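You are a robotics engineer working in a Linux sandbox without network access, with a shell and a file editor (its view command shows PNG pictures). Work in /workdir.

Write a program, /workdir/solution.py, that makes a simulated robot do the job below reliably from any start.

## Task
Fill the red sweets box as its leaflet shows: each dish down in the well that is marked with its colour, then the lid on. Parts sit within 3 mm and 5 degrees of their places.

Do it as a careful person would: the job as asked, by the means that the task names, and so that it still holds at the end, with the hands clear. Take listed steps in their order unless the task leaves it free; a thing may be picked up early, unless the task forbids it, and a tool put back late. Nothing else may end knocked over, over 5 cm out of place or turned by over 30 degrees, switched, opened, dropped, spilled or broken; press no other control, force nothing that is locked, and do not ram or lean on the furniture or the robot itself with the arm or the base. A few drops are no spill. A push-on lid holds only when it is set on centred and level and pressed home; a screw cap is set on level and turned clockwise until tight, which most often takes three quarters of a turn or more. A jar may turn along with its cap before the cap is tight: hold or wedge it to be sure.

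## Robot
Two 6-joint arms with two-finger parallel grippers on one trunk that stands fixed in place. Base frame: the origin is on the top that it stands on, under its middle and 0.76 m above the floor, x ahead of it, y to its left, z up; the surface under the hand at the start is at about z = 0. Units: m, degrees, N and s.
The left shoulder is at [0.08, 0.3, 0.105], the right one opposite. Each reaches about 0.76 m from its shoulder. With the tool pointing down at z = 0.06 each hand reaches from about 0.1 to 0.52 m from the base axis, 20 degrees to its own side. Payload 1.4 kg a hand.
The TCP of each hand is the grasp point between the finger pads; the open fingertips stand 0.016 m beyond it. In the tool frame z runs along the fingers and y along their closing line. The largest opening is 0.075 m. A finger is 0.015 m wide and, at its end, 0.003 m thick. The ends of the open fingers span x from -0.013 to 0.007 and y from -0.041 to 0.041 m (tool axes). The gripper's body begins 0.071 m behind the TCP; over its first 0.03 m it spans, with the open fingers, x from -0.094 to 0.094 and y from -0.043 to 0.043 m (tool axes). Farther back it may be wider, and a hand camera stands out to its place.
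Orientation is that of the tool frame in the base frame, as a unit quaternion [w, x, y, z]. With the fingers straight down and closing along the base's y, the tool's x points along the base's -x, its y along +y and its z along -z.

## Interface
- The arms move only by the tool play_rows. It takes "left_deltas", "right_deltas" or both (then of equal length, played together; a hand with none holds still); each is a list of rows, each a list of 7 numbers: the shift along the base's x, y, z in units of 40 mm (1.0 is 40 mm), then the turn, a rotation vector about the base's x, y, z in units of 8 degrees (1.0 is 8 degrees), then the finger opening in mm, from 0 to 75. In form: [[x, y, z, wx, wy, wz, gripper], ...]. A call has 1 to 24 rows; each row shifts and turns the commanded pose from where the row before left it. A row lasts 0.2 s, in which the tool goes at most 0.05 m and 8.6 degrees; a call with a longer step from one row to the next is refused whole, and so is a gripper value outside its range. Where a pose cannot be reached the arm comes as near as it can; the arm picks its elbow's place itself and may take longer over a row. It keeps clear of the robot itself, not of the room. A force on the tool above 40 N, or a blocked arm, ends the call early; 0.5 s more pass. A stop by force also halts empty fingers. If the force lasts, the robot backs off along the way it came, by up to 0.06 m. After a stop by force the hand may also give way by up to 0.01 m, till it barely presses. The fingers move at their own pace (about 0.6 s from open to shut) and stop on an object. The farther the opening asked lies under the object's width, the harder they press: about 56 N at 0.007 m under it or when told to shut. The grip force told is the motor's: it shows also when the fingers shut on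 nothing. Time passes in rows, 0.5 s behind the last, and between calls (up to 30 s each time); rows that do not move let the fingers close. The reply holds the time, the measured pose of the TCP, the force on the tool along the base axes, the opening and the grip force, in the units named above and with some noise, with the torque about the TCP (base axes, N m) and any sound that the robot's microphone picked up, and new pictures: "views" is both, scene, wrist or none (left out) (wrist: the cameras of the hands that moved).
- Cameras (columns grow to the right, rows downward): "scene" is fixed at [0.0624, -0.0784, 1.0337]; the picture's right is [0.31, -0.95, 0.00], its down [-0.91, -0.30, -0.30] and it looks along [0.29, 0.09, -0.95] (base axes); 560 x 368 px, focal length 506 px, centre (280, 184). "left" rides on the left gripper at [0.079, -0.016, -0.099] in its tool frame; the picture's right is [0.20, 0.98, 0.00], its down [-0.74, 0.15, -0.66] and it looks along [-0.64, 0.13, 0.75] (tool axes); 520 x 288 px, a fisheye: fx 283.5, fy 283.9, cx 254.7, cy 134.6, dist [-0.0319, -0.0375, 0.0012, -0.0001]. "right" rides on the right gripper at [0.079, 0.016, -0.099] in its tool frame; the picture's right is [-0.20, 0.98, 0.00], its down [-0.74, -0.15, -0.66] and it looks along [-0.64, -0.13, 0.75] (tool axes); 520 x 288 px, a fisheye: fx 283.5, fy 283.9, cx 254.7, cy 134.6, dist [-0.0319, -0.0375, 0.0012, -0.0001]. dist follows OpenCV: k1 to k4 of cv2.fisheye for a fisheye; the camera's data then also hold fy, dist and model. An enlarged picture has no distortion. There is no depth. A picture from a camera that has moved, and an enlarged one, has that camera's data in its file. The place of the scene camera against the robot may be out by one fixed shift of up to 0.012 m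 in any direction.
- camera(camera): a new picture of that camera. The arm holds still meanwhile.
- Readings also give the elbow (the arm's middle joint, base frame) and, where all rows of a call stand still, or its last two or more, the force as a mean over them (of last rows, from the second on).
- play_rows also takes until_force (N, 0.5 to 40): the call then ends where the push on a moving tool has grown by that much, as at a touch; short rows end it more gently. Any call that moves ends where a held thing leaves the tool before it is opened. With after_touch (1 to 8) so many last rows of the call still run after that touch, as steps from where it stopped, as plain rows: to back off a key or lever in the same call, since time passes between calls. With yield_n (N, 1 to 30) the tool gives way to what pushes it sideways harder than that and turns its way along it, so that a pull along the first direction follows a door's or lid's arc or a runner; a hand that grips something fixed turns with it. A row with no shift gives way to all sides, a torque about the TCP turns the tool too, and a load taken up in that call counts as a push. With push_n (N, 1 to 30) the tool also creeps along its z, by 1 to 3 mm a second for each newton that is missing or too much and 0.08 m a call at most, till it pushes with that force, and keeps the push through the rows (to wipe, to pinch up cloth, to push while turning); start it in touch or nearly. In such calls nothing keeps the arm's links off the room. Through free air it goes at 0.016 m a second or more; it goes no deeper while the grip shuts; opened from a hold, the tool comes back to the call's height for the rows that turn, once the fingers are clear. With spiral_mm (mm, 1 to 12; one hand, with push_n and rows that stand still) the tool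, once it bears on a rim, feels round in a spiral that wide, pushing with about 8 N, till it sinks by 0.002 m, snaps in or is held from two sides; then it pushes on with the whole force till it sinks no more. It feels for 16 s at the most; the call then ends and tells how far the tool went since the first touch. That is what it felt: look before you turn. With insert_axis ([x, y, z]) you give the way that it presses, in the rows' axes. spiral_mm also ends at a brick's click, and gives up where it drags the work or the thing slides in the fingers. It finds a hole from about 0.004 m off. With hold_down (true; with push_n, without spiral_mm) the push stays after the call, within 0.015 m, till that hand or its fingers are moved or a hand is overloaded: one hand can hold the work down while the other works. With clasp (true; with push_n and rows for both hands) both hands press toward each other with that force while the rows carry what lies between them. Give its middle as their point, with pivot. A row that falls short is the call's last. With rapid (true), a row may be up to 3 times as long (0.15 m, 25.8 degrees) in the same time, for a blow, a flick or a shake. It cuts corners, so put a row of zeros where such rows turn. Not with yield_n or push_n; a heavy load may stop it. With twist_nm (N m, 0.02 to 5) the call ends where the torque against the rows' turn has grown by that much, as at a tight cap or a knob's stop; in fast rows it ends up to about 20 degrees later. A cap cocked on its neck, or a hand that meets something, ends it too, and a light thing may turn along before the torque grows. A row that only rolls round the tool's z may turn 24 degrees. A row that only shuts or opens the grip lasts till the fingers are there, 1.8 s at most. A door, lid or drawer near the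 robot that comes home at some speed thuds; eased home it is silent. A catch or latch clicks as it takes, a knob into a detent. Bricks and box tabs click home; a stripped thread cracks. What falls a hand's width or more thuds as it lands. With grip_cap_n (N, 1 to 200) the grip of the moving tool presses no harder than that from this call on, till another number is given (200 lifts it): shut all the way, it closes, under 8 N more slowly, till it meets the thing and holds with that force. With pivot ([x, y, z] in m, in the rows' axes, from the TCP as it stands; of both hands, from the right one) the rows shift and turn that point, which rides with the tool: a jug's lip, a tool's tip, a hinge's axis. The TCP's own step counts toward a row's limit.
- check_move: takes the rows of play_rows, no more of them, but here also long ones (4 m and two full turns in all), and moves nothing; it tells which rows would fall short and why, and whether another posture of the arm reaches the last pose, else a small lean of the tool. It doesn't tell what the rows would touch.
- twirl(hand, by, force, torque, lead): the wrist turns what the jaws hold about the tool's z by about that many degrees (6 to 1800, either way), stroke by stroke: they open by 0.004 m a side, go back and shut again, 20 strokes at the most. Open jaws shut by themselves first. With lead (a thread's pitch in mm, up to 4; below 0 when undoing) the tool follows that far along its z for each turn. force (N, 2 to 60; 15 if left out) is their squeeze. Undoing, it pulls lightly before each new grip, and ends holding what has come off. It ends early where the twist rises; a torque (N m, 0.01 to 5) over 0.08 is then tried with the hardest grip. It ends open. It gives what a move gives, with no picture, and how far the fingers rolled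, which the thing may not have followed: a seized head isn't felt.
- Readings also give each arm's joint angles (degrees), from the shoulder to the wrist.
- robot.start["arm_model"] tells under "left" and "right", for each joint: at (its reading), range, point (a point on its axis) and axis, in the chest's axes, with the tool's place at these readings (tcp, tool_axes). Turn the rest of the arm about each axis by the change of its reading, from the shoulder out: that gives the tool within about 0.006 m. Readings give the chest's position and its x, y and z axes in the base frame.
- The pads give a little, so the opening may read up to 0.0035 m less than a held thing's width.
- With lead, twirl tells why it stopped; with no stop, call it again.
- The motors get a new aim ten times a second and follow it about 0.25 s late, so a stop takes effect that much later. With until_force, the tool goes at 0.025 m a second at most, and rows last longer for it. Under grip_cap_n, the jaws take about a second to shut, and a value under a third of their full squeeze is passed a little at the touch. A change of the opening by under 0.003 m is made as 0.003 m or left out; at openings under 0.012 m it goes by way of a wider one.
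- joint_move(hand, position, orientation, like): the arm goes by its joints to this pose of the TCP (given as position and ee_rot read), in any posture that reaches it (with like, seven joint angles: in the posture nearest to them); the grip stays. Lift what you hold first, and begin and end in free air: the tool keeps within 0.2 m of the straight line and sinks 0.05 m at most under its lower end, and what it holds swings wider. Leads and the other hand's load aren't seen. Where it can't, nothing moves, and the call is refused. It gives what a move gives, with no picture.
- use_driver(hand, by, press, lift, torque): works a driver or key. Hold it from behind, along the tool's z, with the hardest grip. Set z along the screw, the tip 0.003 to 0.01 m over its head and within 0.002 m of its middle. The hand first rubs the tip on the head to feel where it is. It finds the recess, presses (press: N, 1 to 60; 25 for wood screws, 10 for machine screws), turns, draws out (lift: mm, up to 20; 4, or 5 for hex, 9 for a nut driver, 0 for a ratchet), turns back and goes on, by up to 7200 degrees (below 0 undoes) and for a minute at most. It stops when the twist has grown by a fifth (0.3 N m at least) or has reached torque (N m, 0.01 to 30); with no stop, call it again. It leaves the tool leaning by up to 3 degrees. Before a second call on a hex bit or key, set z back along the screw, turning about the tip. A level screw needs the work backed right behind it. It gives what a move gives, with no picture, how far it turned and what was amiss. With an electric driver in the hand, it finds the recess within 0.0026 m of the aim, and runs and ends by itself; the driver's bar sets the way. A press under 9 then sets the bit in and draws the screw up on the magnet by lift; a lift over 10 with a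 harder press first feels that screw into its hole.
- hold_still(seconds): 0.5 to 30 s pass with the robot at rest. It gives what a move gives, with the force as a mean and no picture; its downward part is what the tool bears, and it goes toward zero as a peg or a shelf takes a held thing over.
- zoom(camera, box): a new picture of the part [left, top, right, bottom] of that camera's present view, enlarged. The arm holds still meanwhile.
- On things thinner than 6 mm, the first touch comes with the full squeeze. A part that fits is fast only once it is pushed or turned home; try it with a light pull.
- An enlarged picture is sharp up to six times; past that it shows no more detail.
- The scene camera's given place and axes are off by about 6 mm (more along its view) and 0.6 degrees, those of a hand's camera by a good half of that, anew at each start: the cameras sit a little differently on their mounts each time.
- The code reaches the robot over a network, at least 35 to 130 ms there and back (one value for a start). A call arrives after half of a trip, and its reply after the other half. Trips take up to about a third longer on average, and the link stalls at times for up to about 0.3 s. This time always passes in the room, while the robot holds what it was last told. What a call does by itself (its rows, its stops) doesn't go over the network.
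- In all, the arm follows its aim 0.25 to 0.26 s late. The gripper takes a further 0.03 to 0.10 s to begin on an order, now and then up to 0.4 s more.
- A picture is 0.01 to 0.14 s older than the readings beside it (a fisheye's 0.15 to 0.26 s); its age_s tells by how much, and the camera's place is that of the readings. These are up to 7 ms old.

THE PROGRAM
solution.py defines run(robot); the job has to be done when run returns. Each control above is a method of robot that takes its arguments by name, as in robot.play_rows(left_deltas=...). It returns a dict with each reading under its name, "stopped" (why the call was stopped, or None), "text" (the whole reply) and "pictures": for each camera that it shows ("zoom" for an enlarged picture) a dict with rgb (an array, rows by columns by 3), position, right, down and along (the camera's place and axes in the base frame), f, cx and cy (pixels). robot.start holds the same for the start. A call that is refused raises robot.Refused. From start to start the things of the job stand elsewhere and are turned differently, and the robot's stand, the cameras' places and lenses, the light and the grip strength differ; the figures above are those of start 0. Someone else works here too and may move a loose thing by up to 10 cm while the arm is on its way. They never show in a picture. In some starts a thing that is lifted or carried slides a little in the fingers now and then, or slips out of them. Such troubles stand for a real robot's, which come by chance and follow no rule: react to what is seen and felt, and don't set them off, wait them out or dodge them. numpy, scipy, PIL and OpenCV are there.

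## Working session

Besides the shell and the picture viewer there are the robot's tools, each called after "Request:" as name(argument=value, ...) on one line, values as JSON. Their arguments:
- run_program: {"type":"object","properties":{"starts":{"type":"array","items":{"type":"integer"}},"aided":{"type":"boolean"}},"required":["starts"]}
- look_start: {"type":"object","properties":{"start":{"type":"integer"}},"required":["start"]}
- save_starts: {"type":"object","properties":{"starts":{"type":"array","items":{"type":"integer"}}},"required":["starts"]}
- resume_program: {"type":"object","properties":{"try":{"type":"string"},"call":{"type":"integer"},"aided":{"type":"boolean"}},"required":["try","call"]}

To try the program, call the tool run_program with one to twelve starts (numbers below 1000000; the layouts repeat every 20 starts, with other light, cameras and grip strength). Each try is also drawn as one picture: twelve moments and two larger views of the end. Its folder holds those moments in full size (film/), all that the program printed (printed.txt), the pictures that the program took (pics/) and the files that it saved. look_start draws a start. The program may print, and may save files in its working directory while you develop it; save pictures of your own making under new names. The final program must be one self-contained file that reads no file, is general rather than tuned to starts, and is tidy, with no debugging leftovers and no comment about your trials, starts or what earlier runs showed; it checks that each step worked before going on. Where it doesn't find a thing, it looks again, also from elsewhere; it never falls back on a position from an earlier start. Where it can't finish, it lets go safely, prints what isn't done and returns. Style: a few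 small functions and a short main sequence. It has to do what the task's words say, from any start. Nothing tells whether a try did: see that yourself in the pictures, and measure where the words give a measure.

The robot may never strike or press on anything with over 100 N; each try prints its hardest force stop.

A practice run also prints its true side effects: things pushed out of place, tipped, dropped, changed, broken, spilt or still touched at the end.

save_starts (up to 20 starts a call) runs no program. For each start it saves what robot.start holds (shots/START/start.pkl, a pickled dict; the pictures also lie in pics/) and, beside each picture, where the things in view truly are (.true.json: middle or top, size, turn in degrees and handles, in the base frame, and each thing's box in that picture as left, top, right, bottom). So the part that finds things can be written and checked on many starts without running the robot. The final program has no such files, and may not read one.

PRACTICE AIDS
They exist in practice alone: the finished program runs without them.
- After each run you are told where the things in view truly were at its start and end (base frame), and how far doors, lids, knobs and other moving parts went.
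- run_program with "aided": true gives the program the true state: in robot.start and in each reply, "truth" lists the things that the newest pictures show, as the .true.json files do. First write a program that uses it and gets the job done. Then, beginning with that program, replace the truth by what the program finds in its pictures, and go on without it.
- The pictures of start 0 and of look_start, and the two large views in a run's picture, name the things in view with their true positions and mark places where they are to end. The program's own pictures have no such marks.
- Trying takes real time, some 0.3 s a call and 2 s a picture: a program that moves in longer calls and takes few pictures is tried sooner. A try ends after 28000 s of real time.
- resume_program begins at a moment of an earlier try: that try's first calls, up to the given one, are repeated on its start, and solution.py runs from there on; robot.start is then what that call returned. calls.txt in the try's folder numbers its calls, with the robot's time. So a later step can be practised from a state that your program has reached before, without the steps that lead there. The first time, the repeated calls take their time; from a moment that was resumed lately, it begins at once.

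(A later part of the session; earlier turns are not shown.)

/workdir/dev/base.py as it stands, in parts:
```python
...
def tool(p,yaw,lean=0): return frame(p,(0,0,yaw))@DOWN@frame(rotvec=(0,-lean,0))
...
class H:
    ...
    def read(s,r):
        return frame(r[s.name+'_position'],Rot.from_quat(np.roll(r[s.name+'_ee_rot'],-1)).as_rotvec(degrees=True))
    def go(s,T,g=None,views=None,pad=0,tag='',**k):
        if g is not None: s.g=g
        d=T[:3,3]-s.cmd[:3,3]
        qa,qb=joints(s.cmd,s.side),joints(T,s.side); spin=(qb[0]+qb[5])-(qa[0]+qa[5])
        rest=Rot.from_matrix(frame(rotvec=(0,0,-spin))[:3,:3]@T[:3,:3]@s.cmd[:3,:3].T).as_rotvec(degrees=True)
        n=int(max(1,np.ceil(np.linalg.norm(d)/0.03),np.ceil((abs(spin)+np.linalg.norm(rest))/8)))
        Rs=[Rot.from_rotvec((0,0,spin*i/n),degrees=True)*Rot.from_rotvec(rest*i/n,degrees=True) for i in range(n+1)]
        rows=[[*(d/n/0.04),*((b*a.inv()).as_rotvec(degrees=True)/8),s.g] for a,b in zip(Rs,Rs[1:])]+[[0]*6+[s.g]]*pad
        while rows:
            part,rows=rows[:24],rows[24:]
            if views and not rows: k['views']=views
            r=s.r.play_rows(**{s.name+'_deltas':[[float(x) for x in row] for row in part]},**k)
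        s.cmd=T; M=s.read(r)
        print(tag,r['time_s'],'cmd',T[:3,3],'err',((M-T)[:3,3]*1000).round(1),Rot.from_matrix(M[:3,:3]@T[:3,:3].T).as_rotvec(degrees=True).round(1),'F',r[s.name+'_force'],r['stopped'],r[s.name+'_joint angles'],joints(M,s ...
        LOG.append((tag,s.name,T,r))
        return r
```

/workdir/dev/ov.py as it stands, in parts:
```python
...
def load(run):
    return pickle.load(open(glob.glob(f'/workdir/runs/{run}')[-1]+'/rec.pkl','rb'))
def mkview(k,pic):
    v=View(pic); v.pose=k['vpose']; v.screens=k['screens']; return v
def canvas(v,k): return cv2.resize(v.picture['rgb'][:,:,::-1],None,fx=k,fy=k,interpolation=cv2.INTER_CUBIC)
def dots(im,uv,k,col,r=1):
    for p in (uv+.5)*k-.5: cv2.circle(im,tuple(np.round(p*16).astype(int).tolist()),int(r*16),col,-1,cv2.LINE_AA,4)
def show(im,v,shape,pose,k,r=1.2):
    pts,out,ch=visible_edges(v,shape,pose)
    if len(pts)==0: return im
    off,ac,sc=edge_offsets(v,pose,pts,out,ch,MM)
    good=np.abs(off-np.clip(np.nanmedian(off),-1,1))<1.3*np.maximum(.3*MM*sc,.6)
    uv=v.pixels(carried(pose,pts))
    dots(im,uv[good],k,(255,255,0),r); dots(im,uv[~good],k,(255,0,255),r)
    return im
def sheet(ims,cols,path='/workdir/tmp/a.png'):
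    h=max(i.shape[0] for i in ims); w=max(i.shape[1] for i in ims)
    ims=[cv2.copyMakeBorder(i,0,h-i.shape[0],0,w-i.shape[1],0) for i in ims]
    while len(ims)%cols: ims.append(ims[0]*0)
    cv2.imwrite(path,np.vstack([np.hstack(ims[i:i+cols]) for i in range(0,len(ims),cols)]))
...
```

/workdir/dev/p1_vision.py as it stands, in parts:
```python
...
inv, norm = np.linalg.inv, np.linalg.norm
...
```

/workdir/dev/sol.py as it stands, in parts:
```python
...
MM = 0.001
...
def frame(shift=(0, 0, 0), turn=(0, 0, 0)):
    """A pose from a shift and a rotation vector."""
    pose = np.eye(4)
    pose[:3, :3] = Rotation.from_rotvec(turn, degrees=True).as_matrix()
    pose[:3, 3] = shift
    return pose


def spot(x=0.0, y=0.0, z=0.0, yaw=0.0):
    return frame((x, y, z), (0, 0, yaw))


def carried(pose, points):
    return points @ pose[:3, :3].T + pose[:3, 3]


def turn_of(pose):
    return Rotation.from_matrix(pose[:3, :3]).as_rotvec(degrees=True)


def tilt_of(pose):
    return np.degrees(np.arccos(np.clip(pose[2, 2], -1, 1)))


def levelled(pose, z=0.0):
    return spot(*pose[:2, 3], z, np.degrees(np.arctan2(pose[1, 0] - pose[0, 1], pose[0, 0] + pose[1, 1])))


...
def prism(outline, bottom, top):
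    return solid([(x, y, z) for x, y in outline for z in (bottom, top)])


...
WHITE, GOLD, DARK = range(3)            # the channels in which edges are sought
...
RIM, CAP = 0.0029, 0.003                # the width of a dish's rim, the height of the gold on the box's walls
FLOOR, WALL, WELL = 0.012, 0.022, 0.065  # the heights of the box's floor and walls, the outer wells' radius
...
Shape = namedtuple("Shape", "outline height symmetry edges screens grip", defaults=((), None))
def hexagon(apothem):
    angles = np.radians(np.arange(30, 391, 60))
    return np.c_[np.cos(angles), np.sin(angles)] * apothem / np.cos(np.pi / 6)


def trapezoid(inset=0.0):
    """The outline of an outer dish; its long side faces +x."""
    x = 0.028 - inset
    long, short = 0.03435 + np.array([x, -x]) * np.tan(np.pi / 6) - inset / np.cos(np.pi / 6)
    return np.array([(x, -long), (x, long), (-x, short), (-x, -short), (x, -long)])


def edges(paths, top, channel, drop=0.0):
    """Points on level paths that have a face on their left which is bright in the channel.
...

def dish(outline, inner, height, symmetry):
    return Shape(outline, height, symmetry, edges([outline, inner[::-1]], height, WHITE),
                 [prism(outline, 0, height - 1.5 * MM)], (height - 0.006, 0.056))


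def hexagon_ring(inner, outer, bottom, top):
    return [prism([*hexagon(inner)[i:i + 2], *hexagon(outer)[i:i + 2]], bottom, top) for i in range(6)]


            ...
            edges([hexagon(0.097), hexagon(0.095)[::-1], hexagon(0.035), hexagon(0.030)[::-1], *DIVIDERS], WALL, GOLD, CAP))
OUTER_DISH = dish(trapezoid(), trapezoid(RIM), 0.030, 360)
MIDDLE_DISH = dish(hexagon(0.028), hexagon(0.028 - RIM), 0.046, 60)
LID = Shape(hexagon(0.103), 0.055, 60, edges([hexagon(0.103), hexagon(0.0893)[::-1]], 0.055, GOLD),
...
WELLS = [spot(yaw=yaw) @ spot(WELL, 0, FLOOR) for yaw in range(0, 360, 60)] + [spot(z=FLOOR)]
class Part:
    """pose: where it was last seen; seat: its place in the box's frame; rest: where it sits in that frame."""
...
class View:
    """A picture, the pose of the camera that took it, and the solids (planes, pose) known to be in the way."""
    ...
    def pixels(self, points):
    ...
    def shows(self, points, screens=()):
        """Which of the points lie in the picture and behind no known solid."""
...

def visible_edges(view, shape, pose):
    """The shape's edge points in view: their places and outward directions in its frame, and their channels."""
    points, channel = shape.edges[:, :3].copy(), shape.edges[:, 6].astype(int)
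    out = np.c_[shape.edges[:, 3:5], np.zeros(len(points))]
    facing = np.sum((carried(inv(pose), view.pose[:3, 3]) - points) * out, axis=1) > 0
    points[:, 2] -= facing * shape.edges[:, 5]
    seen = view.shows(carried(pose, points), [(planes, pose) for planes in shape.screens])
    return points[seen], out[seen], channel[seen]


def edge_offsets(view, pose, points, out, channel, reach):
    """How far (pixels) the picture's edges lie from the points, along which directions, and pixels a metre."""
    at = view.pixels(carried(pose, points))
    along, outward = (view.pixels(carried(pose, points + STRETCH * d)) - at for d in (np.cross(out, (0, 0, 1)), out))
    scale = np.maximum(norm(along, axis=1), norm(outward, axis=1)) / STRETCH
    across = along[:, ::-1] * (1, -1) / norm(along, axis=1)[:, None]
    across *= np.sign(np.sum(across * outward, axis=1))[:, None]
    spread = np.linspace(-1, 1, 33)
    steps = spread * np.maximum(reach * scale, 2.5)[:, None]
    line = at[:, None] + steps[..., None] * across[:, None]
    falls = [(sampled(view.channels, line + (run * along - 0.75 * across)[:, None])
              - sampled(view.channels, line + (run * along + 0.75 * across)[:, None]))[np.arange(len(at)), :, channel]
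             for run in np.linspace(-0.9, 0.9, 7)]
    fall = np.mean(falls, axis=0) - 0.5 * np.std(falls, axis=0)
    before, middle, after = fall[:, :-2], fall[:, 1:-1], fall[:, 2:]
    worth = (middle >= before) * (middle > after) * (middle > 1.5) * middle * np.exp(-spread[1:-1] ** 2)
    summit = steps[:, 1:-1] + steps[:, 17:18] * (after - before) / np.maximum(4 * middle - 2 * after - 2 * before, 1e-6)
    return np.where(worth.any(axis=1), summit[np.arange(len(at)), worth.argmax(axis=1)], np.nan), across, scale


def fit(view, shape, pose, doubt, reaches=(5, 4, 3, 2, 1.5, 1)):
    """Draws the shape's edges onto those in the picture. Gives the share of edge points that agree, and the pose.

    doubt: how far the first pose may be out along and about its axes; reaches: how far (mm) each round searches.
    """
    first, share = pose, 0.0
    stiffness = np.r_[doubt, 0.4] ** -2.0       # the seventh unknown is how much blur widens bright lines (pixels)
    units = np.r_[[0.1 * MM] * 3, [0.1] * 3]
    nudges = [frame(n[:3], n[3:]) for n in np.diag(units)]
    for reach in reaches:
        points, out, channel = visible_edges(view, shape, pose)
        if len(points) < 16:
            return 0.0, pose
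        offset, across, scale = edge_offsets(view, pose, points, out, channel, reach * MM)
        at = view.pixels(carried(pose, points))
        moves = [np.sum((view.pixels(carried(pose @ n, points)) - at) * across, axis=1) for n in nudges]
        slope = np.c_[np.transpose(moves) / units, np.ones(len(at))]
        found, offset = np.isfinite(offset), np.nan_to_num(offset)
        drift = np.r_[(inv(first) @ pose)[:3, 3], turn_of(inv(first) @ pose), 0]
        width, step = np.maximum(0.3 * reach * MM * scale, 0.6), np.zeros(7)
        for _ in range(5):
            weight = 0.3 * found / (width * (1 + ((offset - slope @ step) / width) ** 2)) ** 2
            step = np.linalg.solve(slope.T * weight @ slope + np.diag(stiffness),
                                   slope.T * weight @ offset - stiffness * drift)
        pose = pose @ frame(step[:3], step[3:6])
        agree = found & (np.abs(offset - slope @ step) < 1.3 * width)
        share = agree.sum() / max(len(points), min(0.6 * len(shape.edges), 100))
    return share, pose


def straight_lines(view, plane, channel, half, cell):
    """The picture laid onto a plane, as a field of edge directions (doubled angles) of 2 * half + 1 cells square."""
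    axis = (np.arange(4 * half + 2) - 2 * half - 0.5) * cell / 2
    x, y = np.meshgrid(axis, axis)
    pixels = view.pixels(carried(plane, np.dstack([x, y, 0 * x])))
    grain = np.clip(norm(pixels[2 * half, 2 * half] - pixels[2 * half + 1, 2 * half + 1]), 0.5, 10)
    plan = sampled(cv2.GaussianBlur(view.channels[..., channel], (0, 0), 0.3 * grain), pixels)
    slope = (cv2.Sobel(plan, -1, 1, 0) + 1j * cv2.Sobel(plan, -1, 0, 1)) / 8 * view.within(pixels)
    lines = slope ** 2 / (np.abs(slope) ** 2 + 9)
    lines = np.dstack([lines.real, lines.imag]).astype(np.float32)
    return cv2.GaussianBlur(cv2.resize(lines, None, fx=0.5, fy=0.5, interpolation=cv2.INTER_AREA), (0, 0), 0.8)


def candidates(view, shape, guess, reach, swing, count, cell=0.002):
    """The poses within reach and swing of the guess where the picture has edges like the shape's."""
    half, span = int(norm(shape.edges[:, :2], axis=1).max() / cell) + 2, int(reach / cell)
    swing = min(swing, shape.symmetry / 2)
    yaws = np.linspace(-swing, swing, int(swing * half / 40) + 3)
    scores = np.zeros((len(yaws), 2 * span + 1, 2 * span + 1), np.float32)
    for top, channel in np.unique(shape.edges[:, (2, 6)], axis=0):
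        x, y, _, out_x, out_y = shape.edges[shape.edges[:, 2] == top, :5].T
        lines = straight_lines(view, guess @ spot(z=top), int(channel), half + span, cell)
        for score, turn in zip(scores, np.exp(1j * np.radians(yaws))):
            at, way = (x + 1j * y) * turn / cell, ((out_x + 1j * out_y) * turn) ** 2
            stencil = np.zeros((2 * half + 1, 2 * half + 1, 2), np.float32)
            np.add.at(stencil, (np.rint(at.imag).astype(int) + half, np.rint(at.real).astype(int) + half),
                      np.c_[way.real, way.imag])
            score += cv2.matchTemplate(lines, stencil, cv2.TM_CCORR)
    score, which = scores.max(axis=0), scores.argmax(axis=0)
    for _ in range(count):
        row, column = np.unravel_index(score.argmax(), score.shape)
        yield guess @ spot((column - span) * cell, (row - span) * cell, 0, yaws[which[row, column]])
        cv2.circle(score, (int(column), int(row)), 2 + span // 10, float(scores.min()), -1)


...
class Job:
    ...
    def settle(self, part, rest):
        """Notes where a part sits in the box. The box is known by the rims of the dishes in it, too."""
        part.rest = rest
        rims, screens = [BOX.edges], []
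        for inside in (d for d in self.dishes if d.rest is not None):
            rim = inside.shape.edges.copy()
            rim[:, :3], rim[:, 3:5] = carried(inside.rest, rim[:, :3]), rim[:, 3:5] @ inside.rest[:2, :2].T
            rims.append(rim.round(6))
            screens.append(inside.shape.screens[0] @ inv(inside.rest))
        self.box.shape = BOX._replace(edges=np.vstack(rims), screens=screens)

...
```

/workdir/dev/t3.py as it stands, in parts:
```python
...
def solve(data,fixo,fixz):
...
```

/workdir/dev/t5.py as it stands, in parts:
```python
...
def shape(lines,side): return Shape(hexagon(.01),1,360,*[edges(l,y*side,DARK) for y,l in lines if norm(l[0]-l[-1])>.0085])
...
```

View /workdir/tmp/b.png

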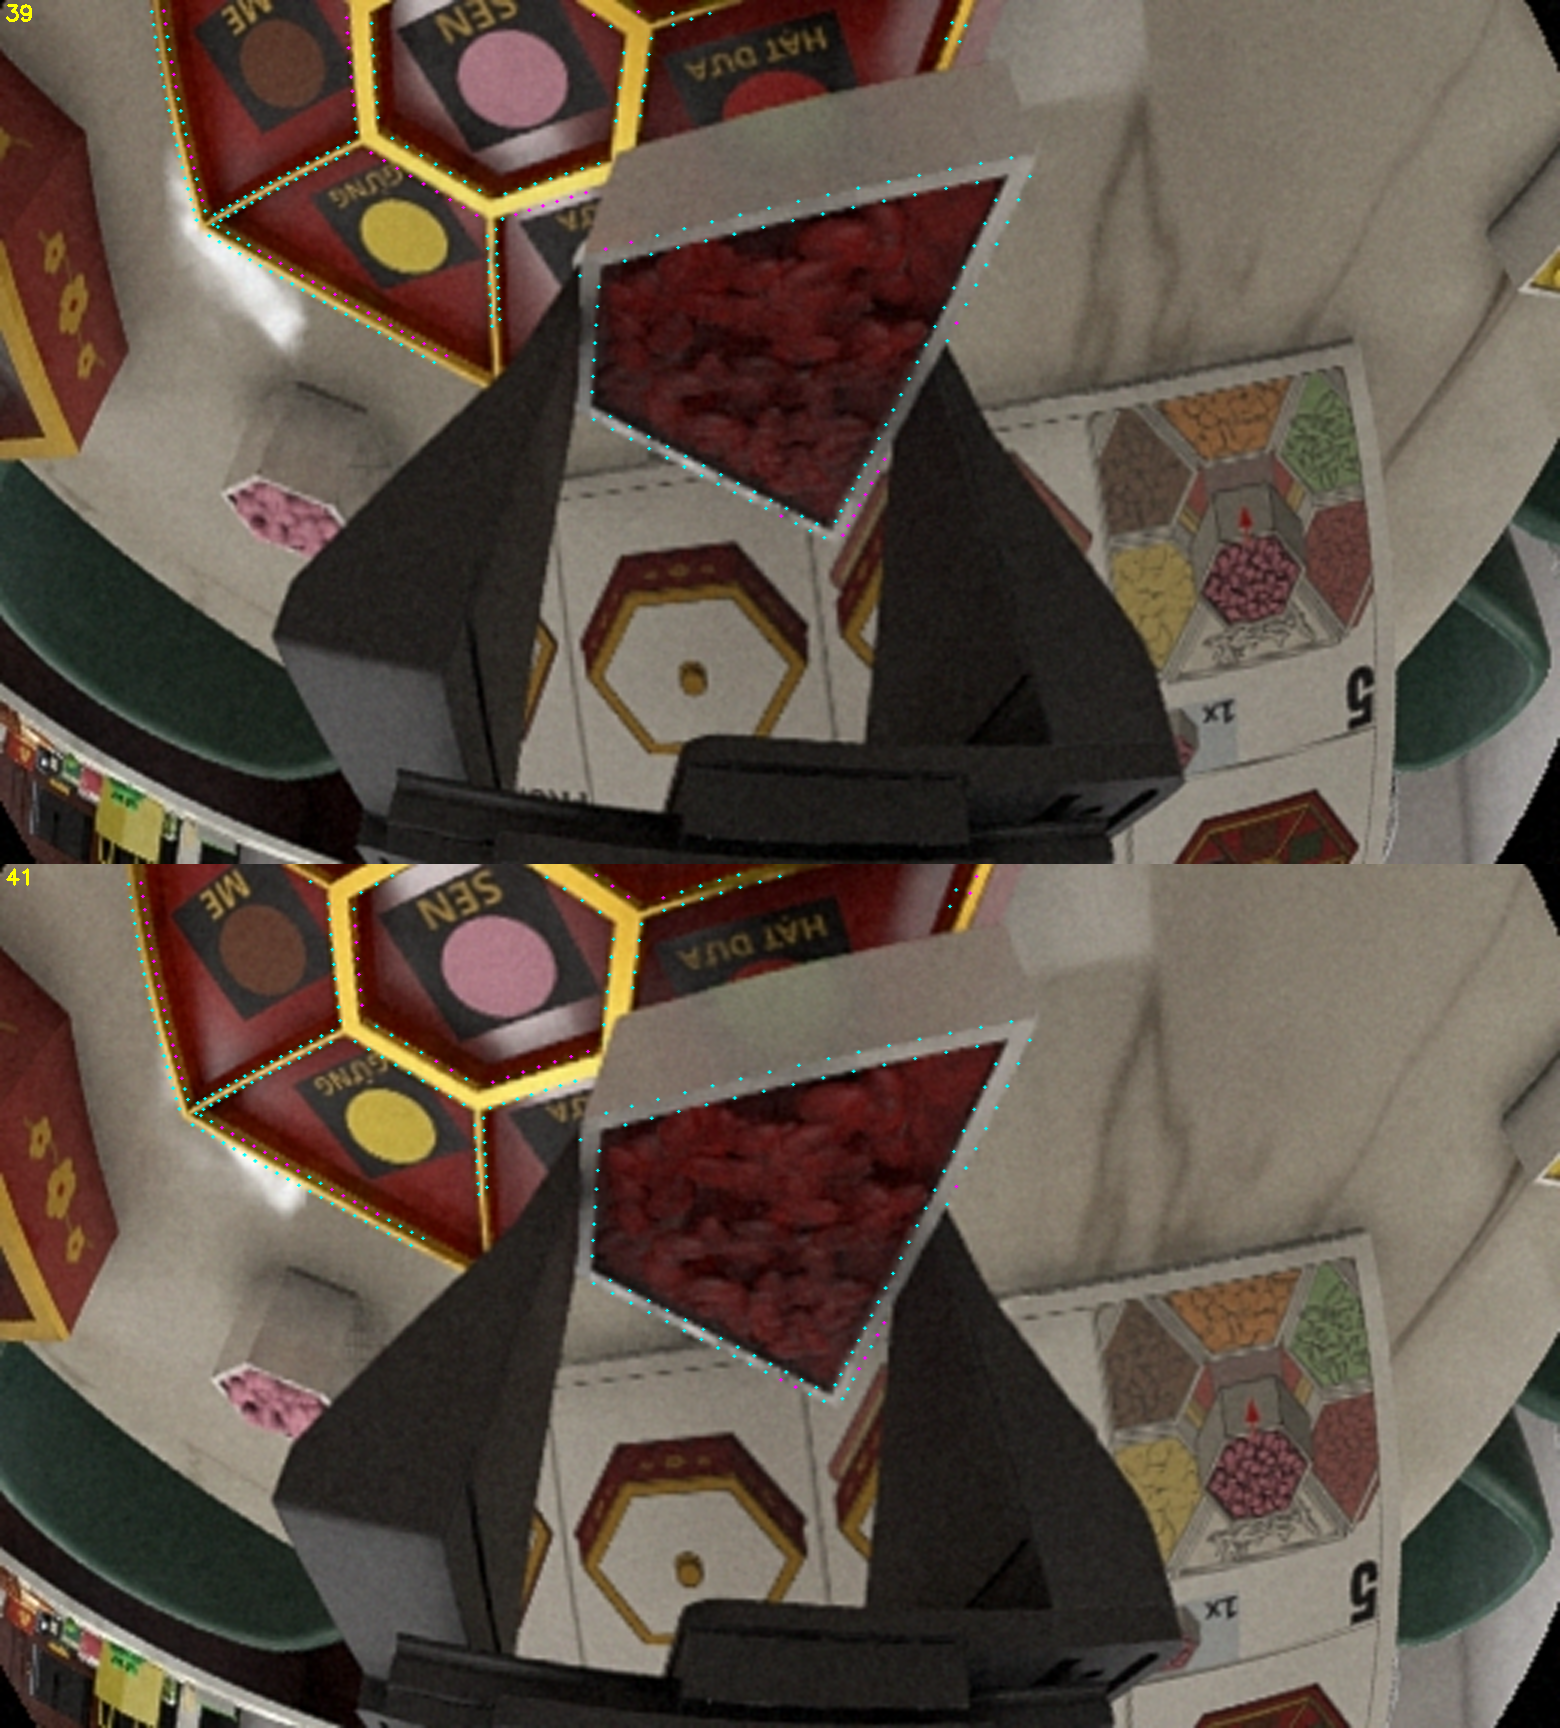

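```bash
cd /workdir/dev && python3 - <<'E'
from ov import *
ims=[]
for run,ns in (('008_start1',(204,586,355)),('008_start5',(255,343,467))):
    rec=load(run)
    for n in ns:
        im=None
        for name,a,pic in rec:
            if name=='sight' and a['n'] in (n,n+1) and (im is None or a['n']==n0):
                v=mkview(a,pic); n0=a['n']
                if im is None: im=canvas(v,1.5)
                show(im,v,Shape(*a['shape']),a['pose'],1.5)
        cv2.putText(im,str(n),(5,20),0,.7,(0,255,255),2); ims.append(im)
sheet(ims,2)
E
```

```text
(no output)
```

View /workdir/tmp/a.png

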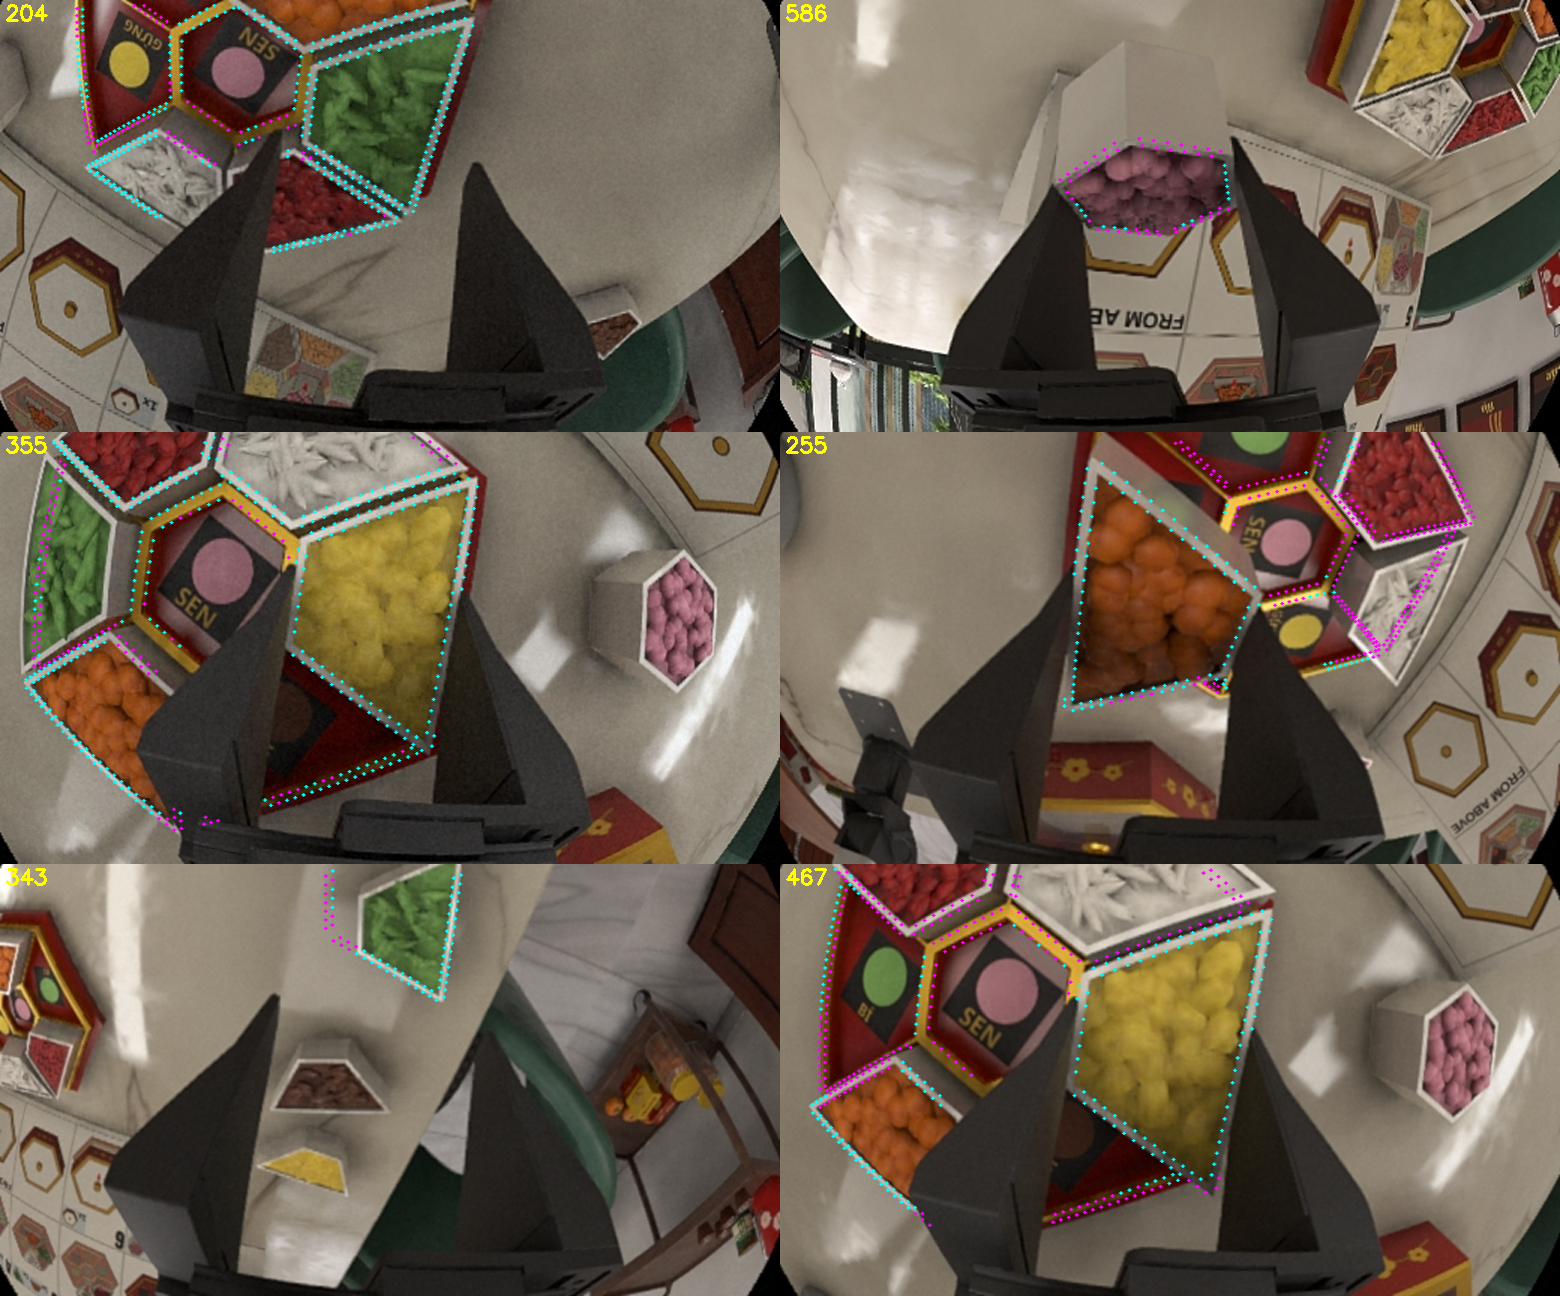

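```bash
cd /workdir/dev && python3 - <<'E'
import re
s=open('sol.py').read()
old=s[s.index('def dish(outline'):s.index('def hexagon_ring')]
new='''def dish(outline, height, symmetry, heap):
    """outline(inset) gives the dish's outline; heap is how far the sweets stand above its rim."""
    lines = [edges([outline(0)], height, WHITE), edges([outline(RIM)[::-1]], height, WHITE, 0.002), edges([outline(0)], 0, WHITE)]
    screens = [prism(outline(1.5 * MM), 0, height - 1.5 * MM), prism(outline(0.009), 0, height + heap - MM)]
    return Shape(outline(0), height, symmetry, np.vstack(lines), screens, (height - 0.006, 0.056))


'''
s=s.replace(old,new)
s=s.replace('OUTER_DISH = dish(trapezoid(), trapezoid(RIM), 0.030, 360)','OUTER_DISH = dish(trapezoid, 0.030, 360, 0.001)')
s=s.replace('MIDDLE_DISH = dish(hexagon(0.028), hexagon(0.028 - RIM), 0.046, 60)','MIDDLE_DISH = dish(lambda inset: hexagon(0.028 - inset), 0.046, 60, 0.004)')
s=s.replace('def trapezoid(inset=0.0)','def trapezoid(inset)')
old=s[s.index('def visible_edges'):s.index('def edge_offsets')]
new='''def visible_edges(view, shape, pose):
    """The shape's edge points in view, in its frame: places, ways out, channels, whether they face the camera,
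    and how far up or down from there the edge may seem to lie (a side that faces the camera can be light or dark)."""
    points, out = shape.edges[:, :3].copy(), np.c_[shape.edges[:, 3:5], np.zeros(len(shape.edges))]
    facing = np.sum((carried(inv(pose), view.pose[:3, 3]) - points) * out, axis=1) > 0
    vague = np.outer(facing * shape.edges[:, 5] / 2, (0, 0, 1))
    seen = view.shows(carried(pose, points), [(planes, pose) for planes in shape.screens])
    return (a[seen] for a in (points - vague, out, shape.edges[:, 6].astype(int), facing, vague))


'''
s=s.replace(old,new)
old=s[s.index('def fit(view'):s.index('def straight_lines')]
new='''def fit(view, shape, pose, doubt, reaches=(5, 4, 3, 2, 1.5, 1, 1)):
    """Draws the shape's edges onto those in the picture. Gives the share of edge points that agree, and the pose.

    doubt: how far the first pose may be out along and about its axes; reaches: how far (mm) each round searches.
    """
    first, share = pose, 0.0
    stiffness = np.r_[doubt, BLUR] ** -2.0       # the seventh unknown is how much blur widens bright lines (pixels)
    units = np.r_[[0.1 * MM] * 3, [0.1] * 3]
    nudges = [frame(n[:3], n[3:]) for n in np.diag(units)]
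    for reach in reaches:
        points, out, channel, facing, vague = visible_edges(view, shape, pose)
        if len(points) < 16:
            return 0.0, pose
        offset, across, scale = edge_offsets(view, pose, points, out, channel, reach * MM + vague[:, 2])
        at = view.pixels(carried(pose, points))
        *moves, leeway = [np.sum((view.pixels(carried(pose, moved)) - at) * across, axis=1)
                          for moved in [*(carried(n, points) for n in nudges), points + vague]]
        slope = np.c_[np.transpose(moves) / units, np.ones(len(at))]
        found, offset = np.isfinite(offset), np.nan_to_num(offset)
        drift = np.r_[(inv(first) @ pose)[:3, 3], turn_of(inv(first) @ pose), 0]
        width, step = np.maximum(0.3 * reach * MM * scale, 0.6) + VAGUE * np.abs(leeway), np.zeros(7)
        for _ in range(5):
            weight = WEIGHT * found / (width * (1 + ((offset - slope @ step) / width) ** 2)) ** 2
            step = np.linalg.solve(slope.T * weight @ slope + np.diag(stiffness),
                                   slope.T * weight @ offset - stiffness * drift)
        pose = pose @ frame(step[:3], step[3:6])
        agree = found & (np.abs(offset - slope @ step) < 1.3 * width)
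        share = agree.sum() / max(np.sum(agree | ~facing), min(0.35 * len(shape.edges), 80))
    return share, pose


BLUR, VAGUE, WEIGHT = 0.3, 1.0, 0.3


'''
s=s.replace(old,new)
s=s.replace('''    for top, channel in np.unique(shape.edges[:, (2, 6)], axis=0):''','''    for top, channel in np.unique(shape.edges[shape.edges[:, 2] > 0][:, (2, 6)], axis=0):''')
s=s.replace('''            rim = inside.shape.edges.copy()''','''            rim = inside.shape.edges[inside.shape.edges[:, 2] > 0]''')
s=s.replace('''            screens.append(inside.shape.screens[0] @ inv(inside.rest))''','''            screens += [planes @ inv(inside.rest) for planes in inside.shape.screens]''')
open('sol.py','w').write(s)
o=open('ov.py').read()
o=o.replace('''pts,out,ch=visible_edges(v,shape,pose)''','''pts,out,ch,fac,vg=visible_edges(v,shape,pose)''').replace('edge_offsets(v,pose,pts,out,ch,MM)','edge_offsets(v,pose,pts,out,ch,MM+vg[:,2])')
o=o.replace('<1.3*np.maximum(.3*MM*sc,.6)','<1.3*(np.maximum(.3*MM*sc,.6)+vg[:,2]*sc*.6)').replace("dots(im,uv[~good],k,(255,0,255),r)","dots(im,uv[~good&~fac],k,(255,0,255),r); dots(im,uv[~good&fac],k,(255,0,0),r)")
open('ov.py','w').write(o)
E
cat > ev.py <<'E'
from ov import *
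NAMES = {'red': 'melon seed dish', 'white': 'coconut dish', 'orange': 'kumquat dish', 'green': 'winter melon dish', 'yellow': 'ginger dish','brown': 'tamarind dish', 'pink': 'lotus seed dish', 'lid': 'sweets box lid', 'box': 'sweets box base'}
def shape_of(n): return sol.LID if n=='lid' else sol.MIDDLE_DISH if n=='pink' else sol.OUTER_DISH
def tpose(t,n):
    h={'lid':.0405,'pink':.023,'box':.011}.get(n,.015)
    return spot(*t['centre'][:2],t['centre'][2]-h,t['yaw']+90)
def dataset(runs):
    D=[]
    for run in runs:
        rec=load(run); truth={}; last=None
        for name,a,r in rec:
            if name!='sight':
                for t in r.get('truth') or []: truth[t['name']]=t
                if name=='play_rows': gaps={h:r[h+'_opening'] for h in ('left','right')}
                continue
            if a['name']=='box' and last and last[0]['n']==a['n'] and last[0]['name']!='box' and a['ok']:
                p=last[0]['name']; T={n:tpose(truth[f],n) for n,f in NAMES.items() if f in truth}
                if p not in T or 'box' not in T: continue
                inside={n:inv(T['box'])@T[n] for n in T if n not in ('box',p,'lid') and norm((T[n]-T['box'])[:2,3])<.08 and T[n][2,3]<.015}
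                D.append(dict(run=run,n=a['n'],part=p,pic=r,vpose=a['vpose'],fingers=last[0]['screens'][:2],dish=last[0]['pose'],box=a['pose'],T=T,inside=inside,tilt=truth[NAMES[p]]['tilt'],held=min(gaps.values())<.06))
            last=(a,r)
    return D
class J: pass
def composite(inside):
    j=J(); j.box=Part('box',sol.BOX); j.dishes=[Part(n,shape_of(n)) for n in inside]
    for d in j.dishes: Job.settle(j,d,levelled(inside[d.name],FLOOR))
    return j.box.shape
def evaluate(D,bd=(.005,.005,.002,1,1,3),dd=(.005,.005,.005,3,3,3),verbose=False,nominal=False):
    R=[]
    for d in D:
        v=View(d['pic']); v.pose=d['vpose']; v.screens=list(d['fingers']); S=shape_of(d['part'])
        ins=d['inside']
        if nominal: ins={n:min(WELLS,key=lambda w:norm(w[:2,3]-p[:2,3])) for n,p in ins.items()}
        B=composite(ins)
        v.screens+=[(pl,d['box']) for pl in B.screens]
        s1,p1=sol.fit(v,S,d['dish'],dd)
        v.screens=list(d['fingers'])+[(pl,p1) for pl in S.screens]
        s2,p2=sol.fit(v,B,levelled(d['box']),bd)
        rel=inv(p2)@p1; tr=inv(d['T']['box'])@d['T'][d['part']]; old=inv(d['box'])@d['dish']
        e=lambda rel:[*(rel[:3,3]-tr[:3,3])*1e3,(turn_of(levelled(inv(tr)@rel))[2]+30)%60-30,tilt_of(rel)]
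        R.append([*e(rel),s1,s2,p2[2,3]*1e3,tilt_of(p2),*e(old)]); d['p1'],d['p2'],d['B']=p1,p2,B
        if verbose: print(d['run'],d['n'],d['part'],d['held'],f"z{tr[2,3]*1e3:.0f}",np.array(R[-1][:5]),f'{s1:.2f} {s2:.2f}',np.array(R[-1][7:9]),'old',np.array(R[-1][9:]))
    R=np.array(R); rms=np.sqrt((R**2).mean(0))
    print(f'rms xy {np.hypot(rms[0],rms[1]):.2f} max {np.hypot(R[:,0],R[:,1]).max():.2f} z {rms[2]:.2f} max {np.abs(R[:,2]).max():.1f} yaw {rms[3]:.2f} | old xy {np.hypot(rms[9],rms[10]):.2f} z {rms[11]:.2f} | shares min {R[:,5].min():.2f} {R[:,6].min():.2f} mean {R[:,5].mean():.2f} {R[:,6].mean():.2f}')
    return R
E
python3 - <<'E'
from ev import *
D=dataset(['008_start1','008_start5']); print(len(D)); D=D[::4]
evaluate(D,verbose=True)
E
```

```text
324
008_start1 30 red True z65 [ 0.3  0.5  2.  -0.9  0.9] 0.96 0.94 [-1.3  0.6] old [-1.2  1.8  0.4 -0.4  1.4]
008_start1 38 red True z62 [-1.5  1.8  2.6 -0.1  1.7] 0.97 0.98 [-1.1  0.3] old [-1.2  1.4 -0.3 -0.9  0.3]
008_start1 45 red True z44 [-1.2  1.3  3.9  0.2  0.5] 0.94 0.98 [-2.9  0.5] old [-1.7  1.7  4.9  0.3  0.2]
008_start1 52 red True z23 [-1.2  1.   3.6 -0.4  0.3] 0.97 0.97 [-2.2  0.5] old [-1.5  1.4  4.5 -0.4  0.2]
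008_start1 61 red False z12 [-1.5  1.5  2.7 -0.1  0.4] 1.00 1.00 [0.2 0.3] old [-1.9  1.8  1.4  0.1  0.7]
008_start1 89 white True z46 [ 0.2 -0.9  1.2  1.2  1.5] 0.84 0.95 [1.4 0.8] old [-0.3 -2.2  1.7  0.8  1.2]
008_start1 96 white True z27 [ 2.3  2.8 -1.1  1.5  1.7] 0.80 0.83 [0.8 0.2] old [ 1.2 -1.   0.8  0.3  0.2]
008_start1 135 orange True z61 [-1.2 -0.4  2.   0.1  3.6] 0.94 0.93 [1.7 0.9] old [-0.9  1.8  1.8  0.2  3.1]
008_start1 142 orange True z49 [ 0.6 -1.5  0.2  0.2  0.8] 0.94 0.90 [4.  0.8] old [0.  0.8 1.1 0.4 0.5]
008_start1 149 orange True z27 [ 0.2 -0.9  0.3  0.5  1.3] 0.91 0.92 [4.4 0.9] old [-0.7  1.3  0.8  0.7  0.2]
008_start1 181 green True z61 [ 0.3  1.   2.3 -0.7  3.9] 0.82 0.90 [-1.2  0.7] old [-1.   1.   1.   0.3  0.9]
008_start1 188 green True z43 [ 0.7  0.1  1.7 -0.1  4.5] 0.82 0.89 [-0.9  0.8] old [-2.6 -1.1  5.   1.4  0.8]
008_start1 195 green True z25 [-2.2  0.1  1.  -0.8  1.1] 0.88 0.88 [-0.9  0.1] old [-3.5  0.2  2.1 -0.7  0.4]
008_start1 204 green False z12 [-0.7 -1.2  2.  -0.1  0.6] 1.00 0.87 [0.9 0.6] old [-4.3 -0.8  4.9  0.7  1.6]
008_start1 223 green True z55 [ 0.8  1.   2.  -0.3  4.3] 0.81 0.91 [-1.6  0.7] old [-2.2 -0.1  5.5  1.   0.6]
008_start1 230 green True z25 [ 0.8  1.5 -0.9 -0.6  4.7] 0.85 0.88 [-1.3  0.3] old [-2.2 -0.6  2.6  0.4  1.1]
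008_start1 238 green True z25 [ 0.1  0.9 -0.8 -0.8  3.5] 0.84 0.90 [-1.1  0.3] old [-2.5 -1.2  2.7  0.2  0.3]
008_start1 265 green True z59 [0.5 1.3 2.8 0.2 4.3] 0.80 0.88 [-1.8  0.7] old [-0.7  1.   1.8  0.9  0.2]
008_start1 272 green True z43 [ 0.5  0.5  0.7 -0.5  4.3] 0.83 0.90 [-1.3  0.5] old [-2.7 -1.2  4.9  0.9  0.5]
008_start1 279 green True z24 [-2.  -1.   1.1  0.   1.5] 0.87 0.90 [-0.7  0.2] old [-2.2 -1.5  2.5 -0.1  1. ]
008_start1 287 green True z26 [-1.2 -0.5  1.6 -0.3  1.2] 0.87 0.86 [-2.   0.4] old [-2.6 -0.2  2.9 -0.4  0.7]
008_start1 317 yellow True z46 [-0.5 -0.1  3.2 -0.3  1.7] 0.96 0.82 [5.7 0.7] old [-1.5  1.8  3.9  0.   0.5]
008_start1 324 yellow True z24 [ 0.2 -0.1  3.5  0.6  1.7] 0.98 0.79 [5.9 0.9] old [-0.6  1.5  3.8  0.9  0.6]
008_start1 331 yellow True z19 [0.1 0.1 3.2 0.  1.4] 0.99 0.79 [5.1 0.6] old [-0.4  2.2  3.2  0.5  0.5]
008_start1 339 yellow True z21 [-0.3  0.2  4.9  0.2  1.5] 0.98 0.75 [5.4 0.5] old [-0.9  2.3  4.6  0.7  0.7]
008_start1 346 yellow True z19 [ 0.2 -0.5  3.6  0.1  1.2] 0.98 0.81 [6.  0.6] old [-0.3  1.4  4.1  0.6  0.2]
008_start1 354 yellow True z24 [-0.5  0.   3.2 -0.3  1.4] 0.98 0.80 [5.6 0.7] old [-1.1  1.9  3.6  0.1  0.2]
008_start1 380 yellow True z58 [-1.  -0.3  2.6  0.4  1.2] 0.98 0.75 [7.4 0.3] old [-2.1  2.1  2.3  0.7  0.3]
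008_start1 386 yellow True z45 [-1.3 -0.8  4.7 -0.   1.4] 0.98 0.75 [5.7 0.4] old [-2.4  1.2  4.1  0.2  0.7]
008_start1 394 yellow True z24 [-0.4  0.1  2.9  0.3  1.3] 0.99 0.82 [7.3 0.9] old [-0.8  1.6  3.7  0.8  0.1]
008_start1 401 yellow True z26 [-0.2 -0.6  2.9  0.4  1.3] 0.99 0.82 [6.5 0.9] old [-0.6  0.9  3.8  0.8  1.1]
008_start1 409 yellow True z13 [ 0.1  0.2  3.3 -0.1  1.5] 1.00 0.82 [5.7 0.8] old [-0.3  1.8  3.8  0.2  1.1]
008_start1 416 yellow True z24 [-0.4 -0.8  3.6  0.5  1.4] 0.99 0.81 [6.8 0.9] old [-0.8  0.9  4.3  0.9  0.4]
008_start1 446 yellow True z49 [-1.8 -0.5  4.2  0.5  4.9] 0.98 0.78 [6.  0.7] old [-3.2  0.9  4.7  0.6  3.1]
008_start1 453 yellow True z57 [-0.6  0.2  3.6 -0.1  2.1] 0.98 0.84 [7.  1.2] old [-2.4  1.8  5.4 -0.   0.5]
008_start1 460 yellow True z22 [-0.7 -0.1  3.4 -0.4  1.8] 1.00 0.84 [6.9 1. ] old [-0.7  0.9  5.   0.1  0.3]
008_start1 468 yellow True z13 [-0.1  0.4  3.5 -0.2  1.6] 1.00 0.84 [6.  1.1] old [-0.2  2.9  0.7  0.6  2. ]
008_start1 491 yellow True z57 [-0.7  0.6  3.  -0.5  2. ] 0.97 0.85 [6.9 0.9] old [-2.   1.9  5.  -0.1  0. ]
008_start1 498 yellow True z22 [ 0.1  0.2  4.9 -0.1  1.7] 1.00 0.74 [6.2 0.7] old [-0.7  2.2  4.1  0.2  0.7]
008_start1 506 yellow True z24 [-0.1  0.7  4.2 -0.4  1.3] 0.99 0.82 [6.2 0.8] old [-0.8  2.3  4.6 -0.   0.3]
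008_start1 513 yellow True z26 [-0.5  0.1  2.9 -0.4  1.5] 0.99 0.74 [6.6 0.7] old [-1.3  2.1  2.  -0.1  0.6]
008_start1 522 yellow False z12 [ 0.2  0.3  4.3 -0.   0.5] 1.00 0.80 [8.2 0.9] old [-0.4  1.6  5.9  0.3  1.8]
008_start1 561 brown True z51 [-0.9  1.6  1.6  0.4  0.2] 1.00 0.90 [1.5 0.4] old [ 0.8  1.3 -0.2  1.6  0.3]
008_start1 568 brown True z12 [-1.   0.9  1.7  0.5  0.6] 1.00 0.91 [0.5 0.4] old [0.8 1.5 0.8 1.4 0.5]
008_start1 681 lid True z74 [3.  1.6 1.2 0.4 0.9] 1.00 0.83 [0. 1.] old [ 2.1  3.8 -0.6  0.5  1.2]
008_start5 34 red True z60 [-1.9  1.5  2.9 -0.8  1.3] 0.94 0.98 [-1.8  0.3] old [-0.9  1.3 -0.4 -1.1  0.8]
008_start5 41 red True z51 [-1.6  1.6  3.1  0.1  1. ] 0.98 0.98 [-2.3  0.4] old [-1.1  1.2  0.3  0.1  0.4]
008_start5 48 red True z26 [-1.7  1.6  2.1 -0.1  0.7] 0.97 0.98 [-1.7  0.4] old [-1.9  1.9  2.8 -0.1  0.3]
008_start5 56 red True z12 [-1.5  1.5  2.  -0.1  0.3] 0.96 0.99 [-1.6  0.5] old [-1.6  1.3  1.9 -0.2  0.1]
008_start5 77 white True z56 [ 0.2  3.   3.9 -0.2  0.3] 0.92 0.99 [-1.7  1.2] old [ 0.6  3.1  3.8 -0.2  0.5]
008_start5 84 white True z45 [ 0.6  3.2  4.  -0.1  0.4] 0.92 0.98 [-2.2  0.8] old [1.1 5.5 4.  0.2 0.4]
008_start5 91 white True z23 [ 0.8  4.2  3.6 -0.4  0.9] 0.97 0.96 [-1.   1.2] old [0.5 5.7 4.2 0.2 0.5]
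008_start5 99 white True z16 [ 0.5  3.2  2.2 -0.2  0.2] 0.97 0.95 [-0.8  1.3] old [0.3 4.4 2.2 0.2 0.4]
008_start5 106 white True z23 [0.5 3.4 3.  0.5 0.6] 0.97 0.95 [-1.9  1.1] old [0.4 4.8 3.2 0.9 0.7]
008_start5 115 white False z12 [ 0.7  2.8  4.  -0.5  0.3] 1.00 0.99 [-1.3  1.4] old [ 1.   3.7  4.2 -0.5  0.7]
008_start5 134 white True z58 [ 0.4  3.3  4.  -0.4  0.7] 0.92 0.97 [-1.2  1. ] old [ 1.   4.8  2.6 -0.   0.2]
008_start5 162 white True z61 [ 0.7  2.3  3.8 -0.1  0.1] 0.90 0.97 [-2.3  0.8] old [ 1.2  2.7  3.9 -0.   0.1]
008_start5 170 white True z61 [0.4 2.8 3.7 0.2 1. ] 0.90 0.98 [-2.2  1.1] old [0.6 3.3 4.  0.2 1.1]
008_start5 177 white True z48 [0.6 3.7 3.4 0.  0.2] 0.89 0.98 [-1.9  1. ] old [1.1 5.7 3.5 0.3 0.8]
008_start5 184 white True z23 [ 0.9  3.   2.9 -0.4  1.1] 0.94 0.96 [-1.1  1.3] old [ 1.1  4.6  3.5 -0.1  0.8]
008_start5 192 white True z22 [ 0.7  3.4  2.7 -0.2  0.7] 0.91 0.91 [-1.3  1.2] old [1.  5.3 3.3 0.1 1.1]
008_start5 199 white True z25 [-0.3  3.6  3.1 -0.4  0.9] 0.94 0.94 [-1.1  1.1] old [-0.1  5.   3.4 -0.1  0.3]
008_start5 206 white True z23 [ 0.4  3.8  2.5 -0.3  0.3] 0.93 0.95 [-0.8  1.3] old [0.2 5.2 2.8 0.  0.1]
008_start5 299 orange True z66 [ 1.3 -0.8 -0.   0.4  1.8] 0.87 0.75 [0.5 0.2] old [ 0.6  0.7 -0.5  0.6  1.3]
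008_start5 306 orange True z50 [ 1.1 -1.  -0.3 -0.1  1.3] 0.88 0.79 [0.2 0.2] old [ 0.6  0.6 -0.2  0.1  0.1]
008_start5 313 orange True z13 [ 0.5  2.3  2.1 -0.4  2. ] 0.96 0.80 [-0.7  0.5] old [ 0.5  0.3 -0.3  0.3  0.2]
008_start5 411 yellow True z59 [ 0.8 -0.5  1.8  0.2  1.4] 0.90 0.76 [0.5 0.7] old [0.  1.  2.9 0.2 0.5]
008_start5 417 yellow True z47 [0.9 0.3 2.3 0.3 1.2] 0.90 0.74 [0.9 0.7] old [-0.1  1.   4.3 -0.1  0.6]
008_start5 425 yellow True z12 [ 1.4 -0.   2.4 -0.2  1. ] 0.96 0.74 [0.2 0.8] old [ 1.4  0.9  2.8 -0.2  0.4]
008_start5 449 yellow True z61 [-0.7 -0.5  2.7 -0.4  1.1] 0.92 0.82 [0.3 1.2] old [-1.8  1.2  4.5 -0.3  0.7]
008_start5 456 yellow True z47 [ 1.5 -2.1  3.5  0.3  2.2] 0.93 0.78 [0.2 0.7] old [ 0.1 -0.9  5.7  0.1  0.4]
008_start5 463 yellow True z27 [0.6 0.2 2.7 0.3 1.4] 0.95 0.79 [0.5 0.7] old [-0.4  0.5  4.2 -0.3  0.7]
008_start5 491 yellow True z58 [ 0.3 -0.9  2.3  0.1  2.3] 0.93 0.81 [0.6 1.2] old [-0.8  0.7  3.8  0.2  0.8]
008_start5 498 yellow True z26 [ 0.4 -0.4  1.8 -0.1  1.6] 0.96 0.79 [0.7 0.9] old [-0.3  0.7  3.  -0.2  0.3]
008_start5 529 yellow True z57 [ 0.7 -0.1  2.4 -0.3  2.8] 0.93 0.87 [0.5 1. ] old [-0.7 -0.   4.4 -0.4  0.6]
008_start5 536 yellow True z46 [ 0.8  0.8  2.7 -0.2  3. ] 0.94 0.82 [1.1 0.6] old [-0.3  0.9  3.9 -0.4  0.9]
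008_start5 543 yellow True z24 [ 0.2  0.3  2.  -0.2  3. ] 0.96 0.78 [0.7 0.8] old [-0.7 -0.7  4.3 -1.   0.5]
008_start5 550 yellow True z20 [ 0.5 -0.6  2.1 -0.3  4.3] 0.96 0.78 [1.5 0.8] old [-0.2 -1.4  4.  -1.   0.9]
008_start5 558 yellow True z24 [0.5 0.  2.7 0.3 3. ] 0.96 0.80 [0.8 0.7] old [-0.4 -0.4  4.2 -0.3  0.3]
008_start5 584 brown True z65 [-2.2  2.3  2.  -0.2  1. ] 0.90 0.94 [1.9 0.7] old [ 1.2  1.6 -3.1  0.8  0.2]
008_start5 590 brown True z31 [-1.4  1.1  0.6 -0.6  0.6] 0.92 0.92 [2.2 0.4] old [ 0.7  0.8 -2.   0.1  0.4]
rms xy 1.94 max 4.32 z 2.83 max 4.9 yaw 0.41 | old xy 2.75 z 3.45 | shares min 0.80 0.74 mean 0.94 0.87
```

```bash
cd /workdir && sed -n '150,156p' runs/008_start1/calls.txt | cut -c1-150; cat dev/base.py > solution.py && cat >> solution.py <<'E'
def run(robot):
    L,R=H(robot,'left'),H(robot,'right')
    out=[]
    def snap(h):
        out.append(('raw',robot.camera(camera=h.name)))
        out.append(('zoom',robot.zoom(camera=h.name,box=[110,0,400,230])))
    def park(h): h.go(tool([0.30,0.3*h.side,0.14],0)); h.go(tool([0.12,0.45*h.side,0.14],70*h.side))
    L.go(tool([0.30,0.05,0.12],-45),75)
    for h in (L,R):
        s=h.side
        if h is R: h.go(tool([0.30,-0.3,0.14],0),75)
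        for p,yaw,lean in (((.33,.03,.13),-45,10),((.35,.01,.10),-45,10),((.36,.0,.085),0,10),((.38,.0,.10),50,0),((.38,-.03,.085),50,-15),((.33,.03,.10),-100,0),((.33,.0,.085),-130,-15),((.30,.06,.09),-45,25),((.30,.06,.15),-45,15)):
            h.go(tool([p[0],p[1]*s,p[2]],yaw*s,lean)); snap(h)
        park(h)
    r=robot.camera(camera='scene'); t=[t for t in r['truth'] if 'base' in t['name']][0]['box']
    out.append(('scene',robot.zoom(camera='scene',box=[t[0]-5,t[1]-5,t[2]+5,t[3]+5])))
    pickle.dump(out,open('views.pkl','wb')); print('\n'*3)
E
sed -i 's/^        print(tag,r/        0 and print(tag,r/' solution.py
```

```text
150 158.7 s play_rows
151 158.7 s camera
152 161.0 s play_rows
153 161.9 s play_rows
154 162.0 s camera
155 162.6 s check_move
156 167.4 s play_rows
```

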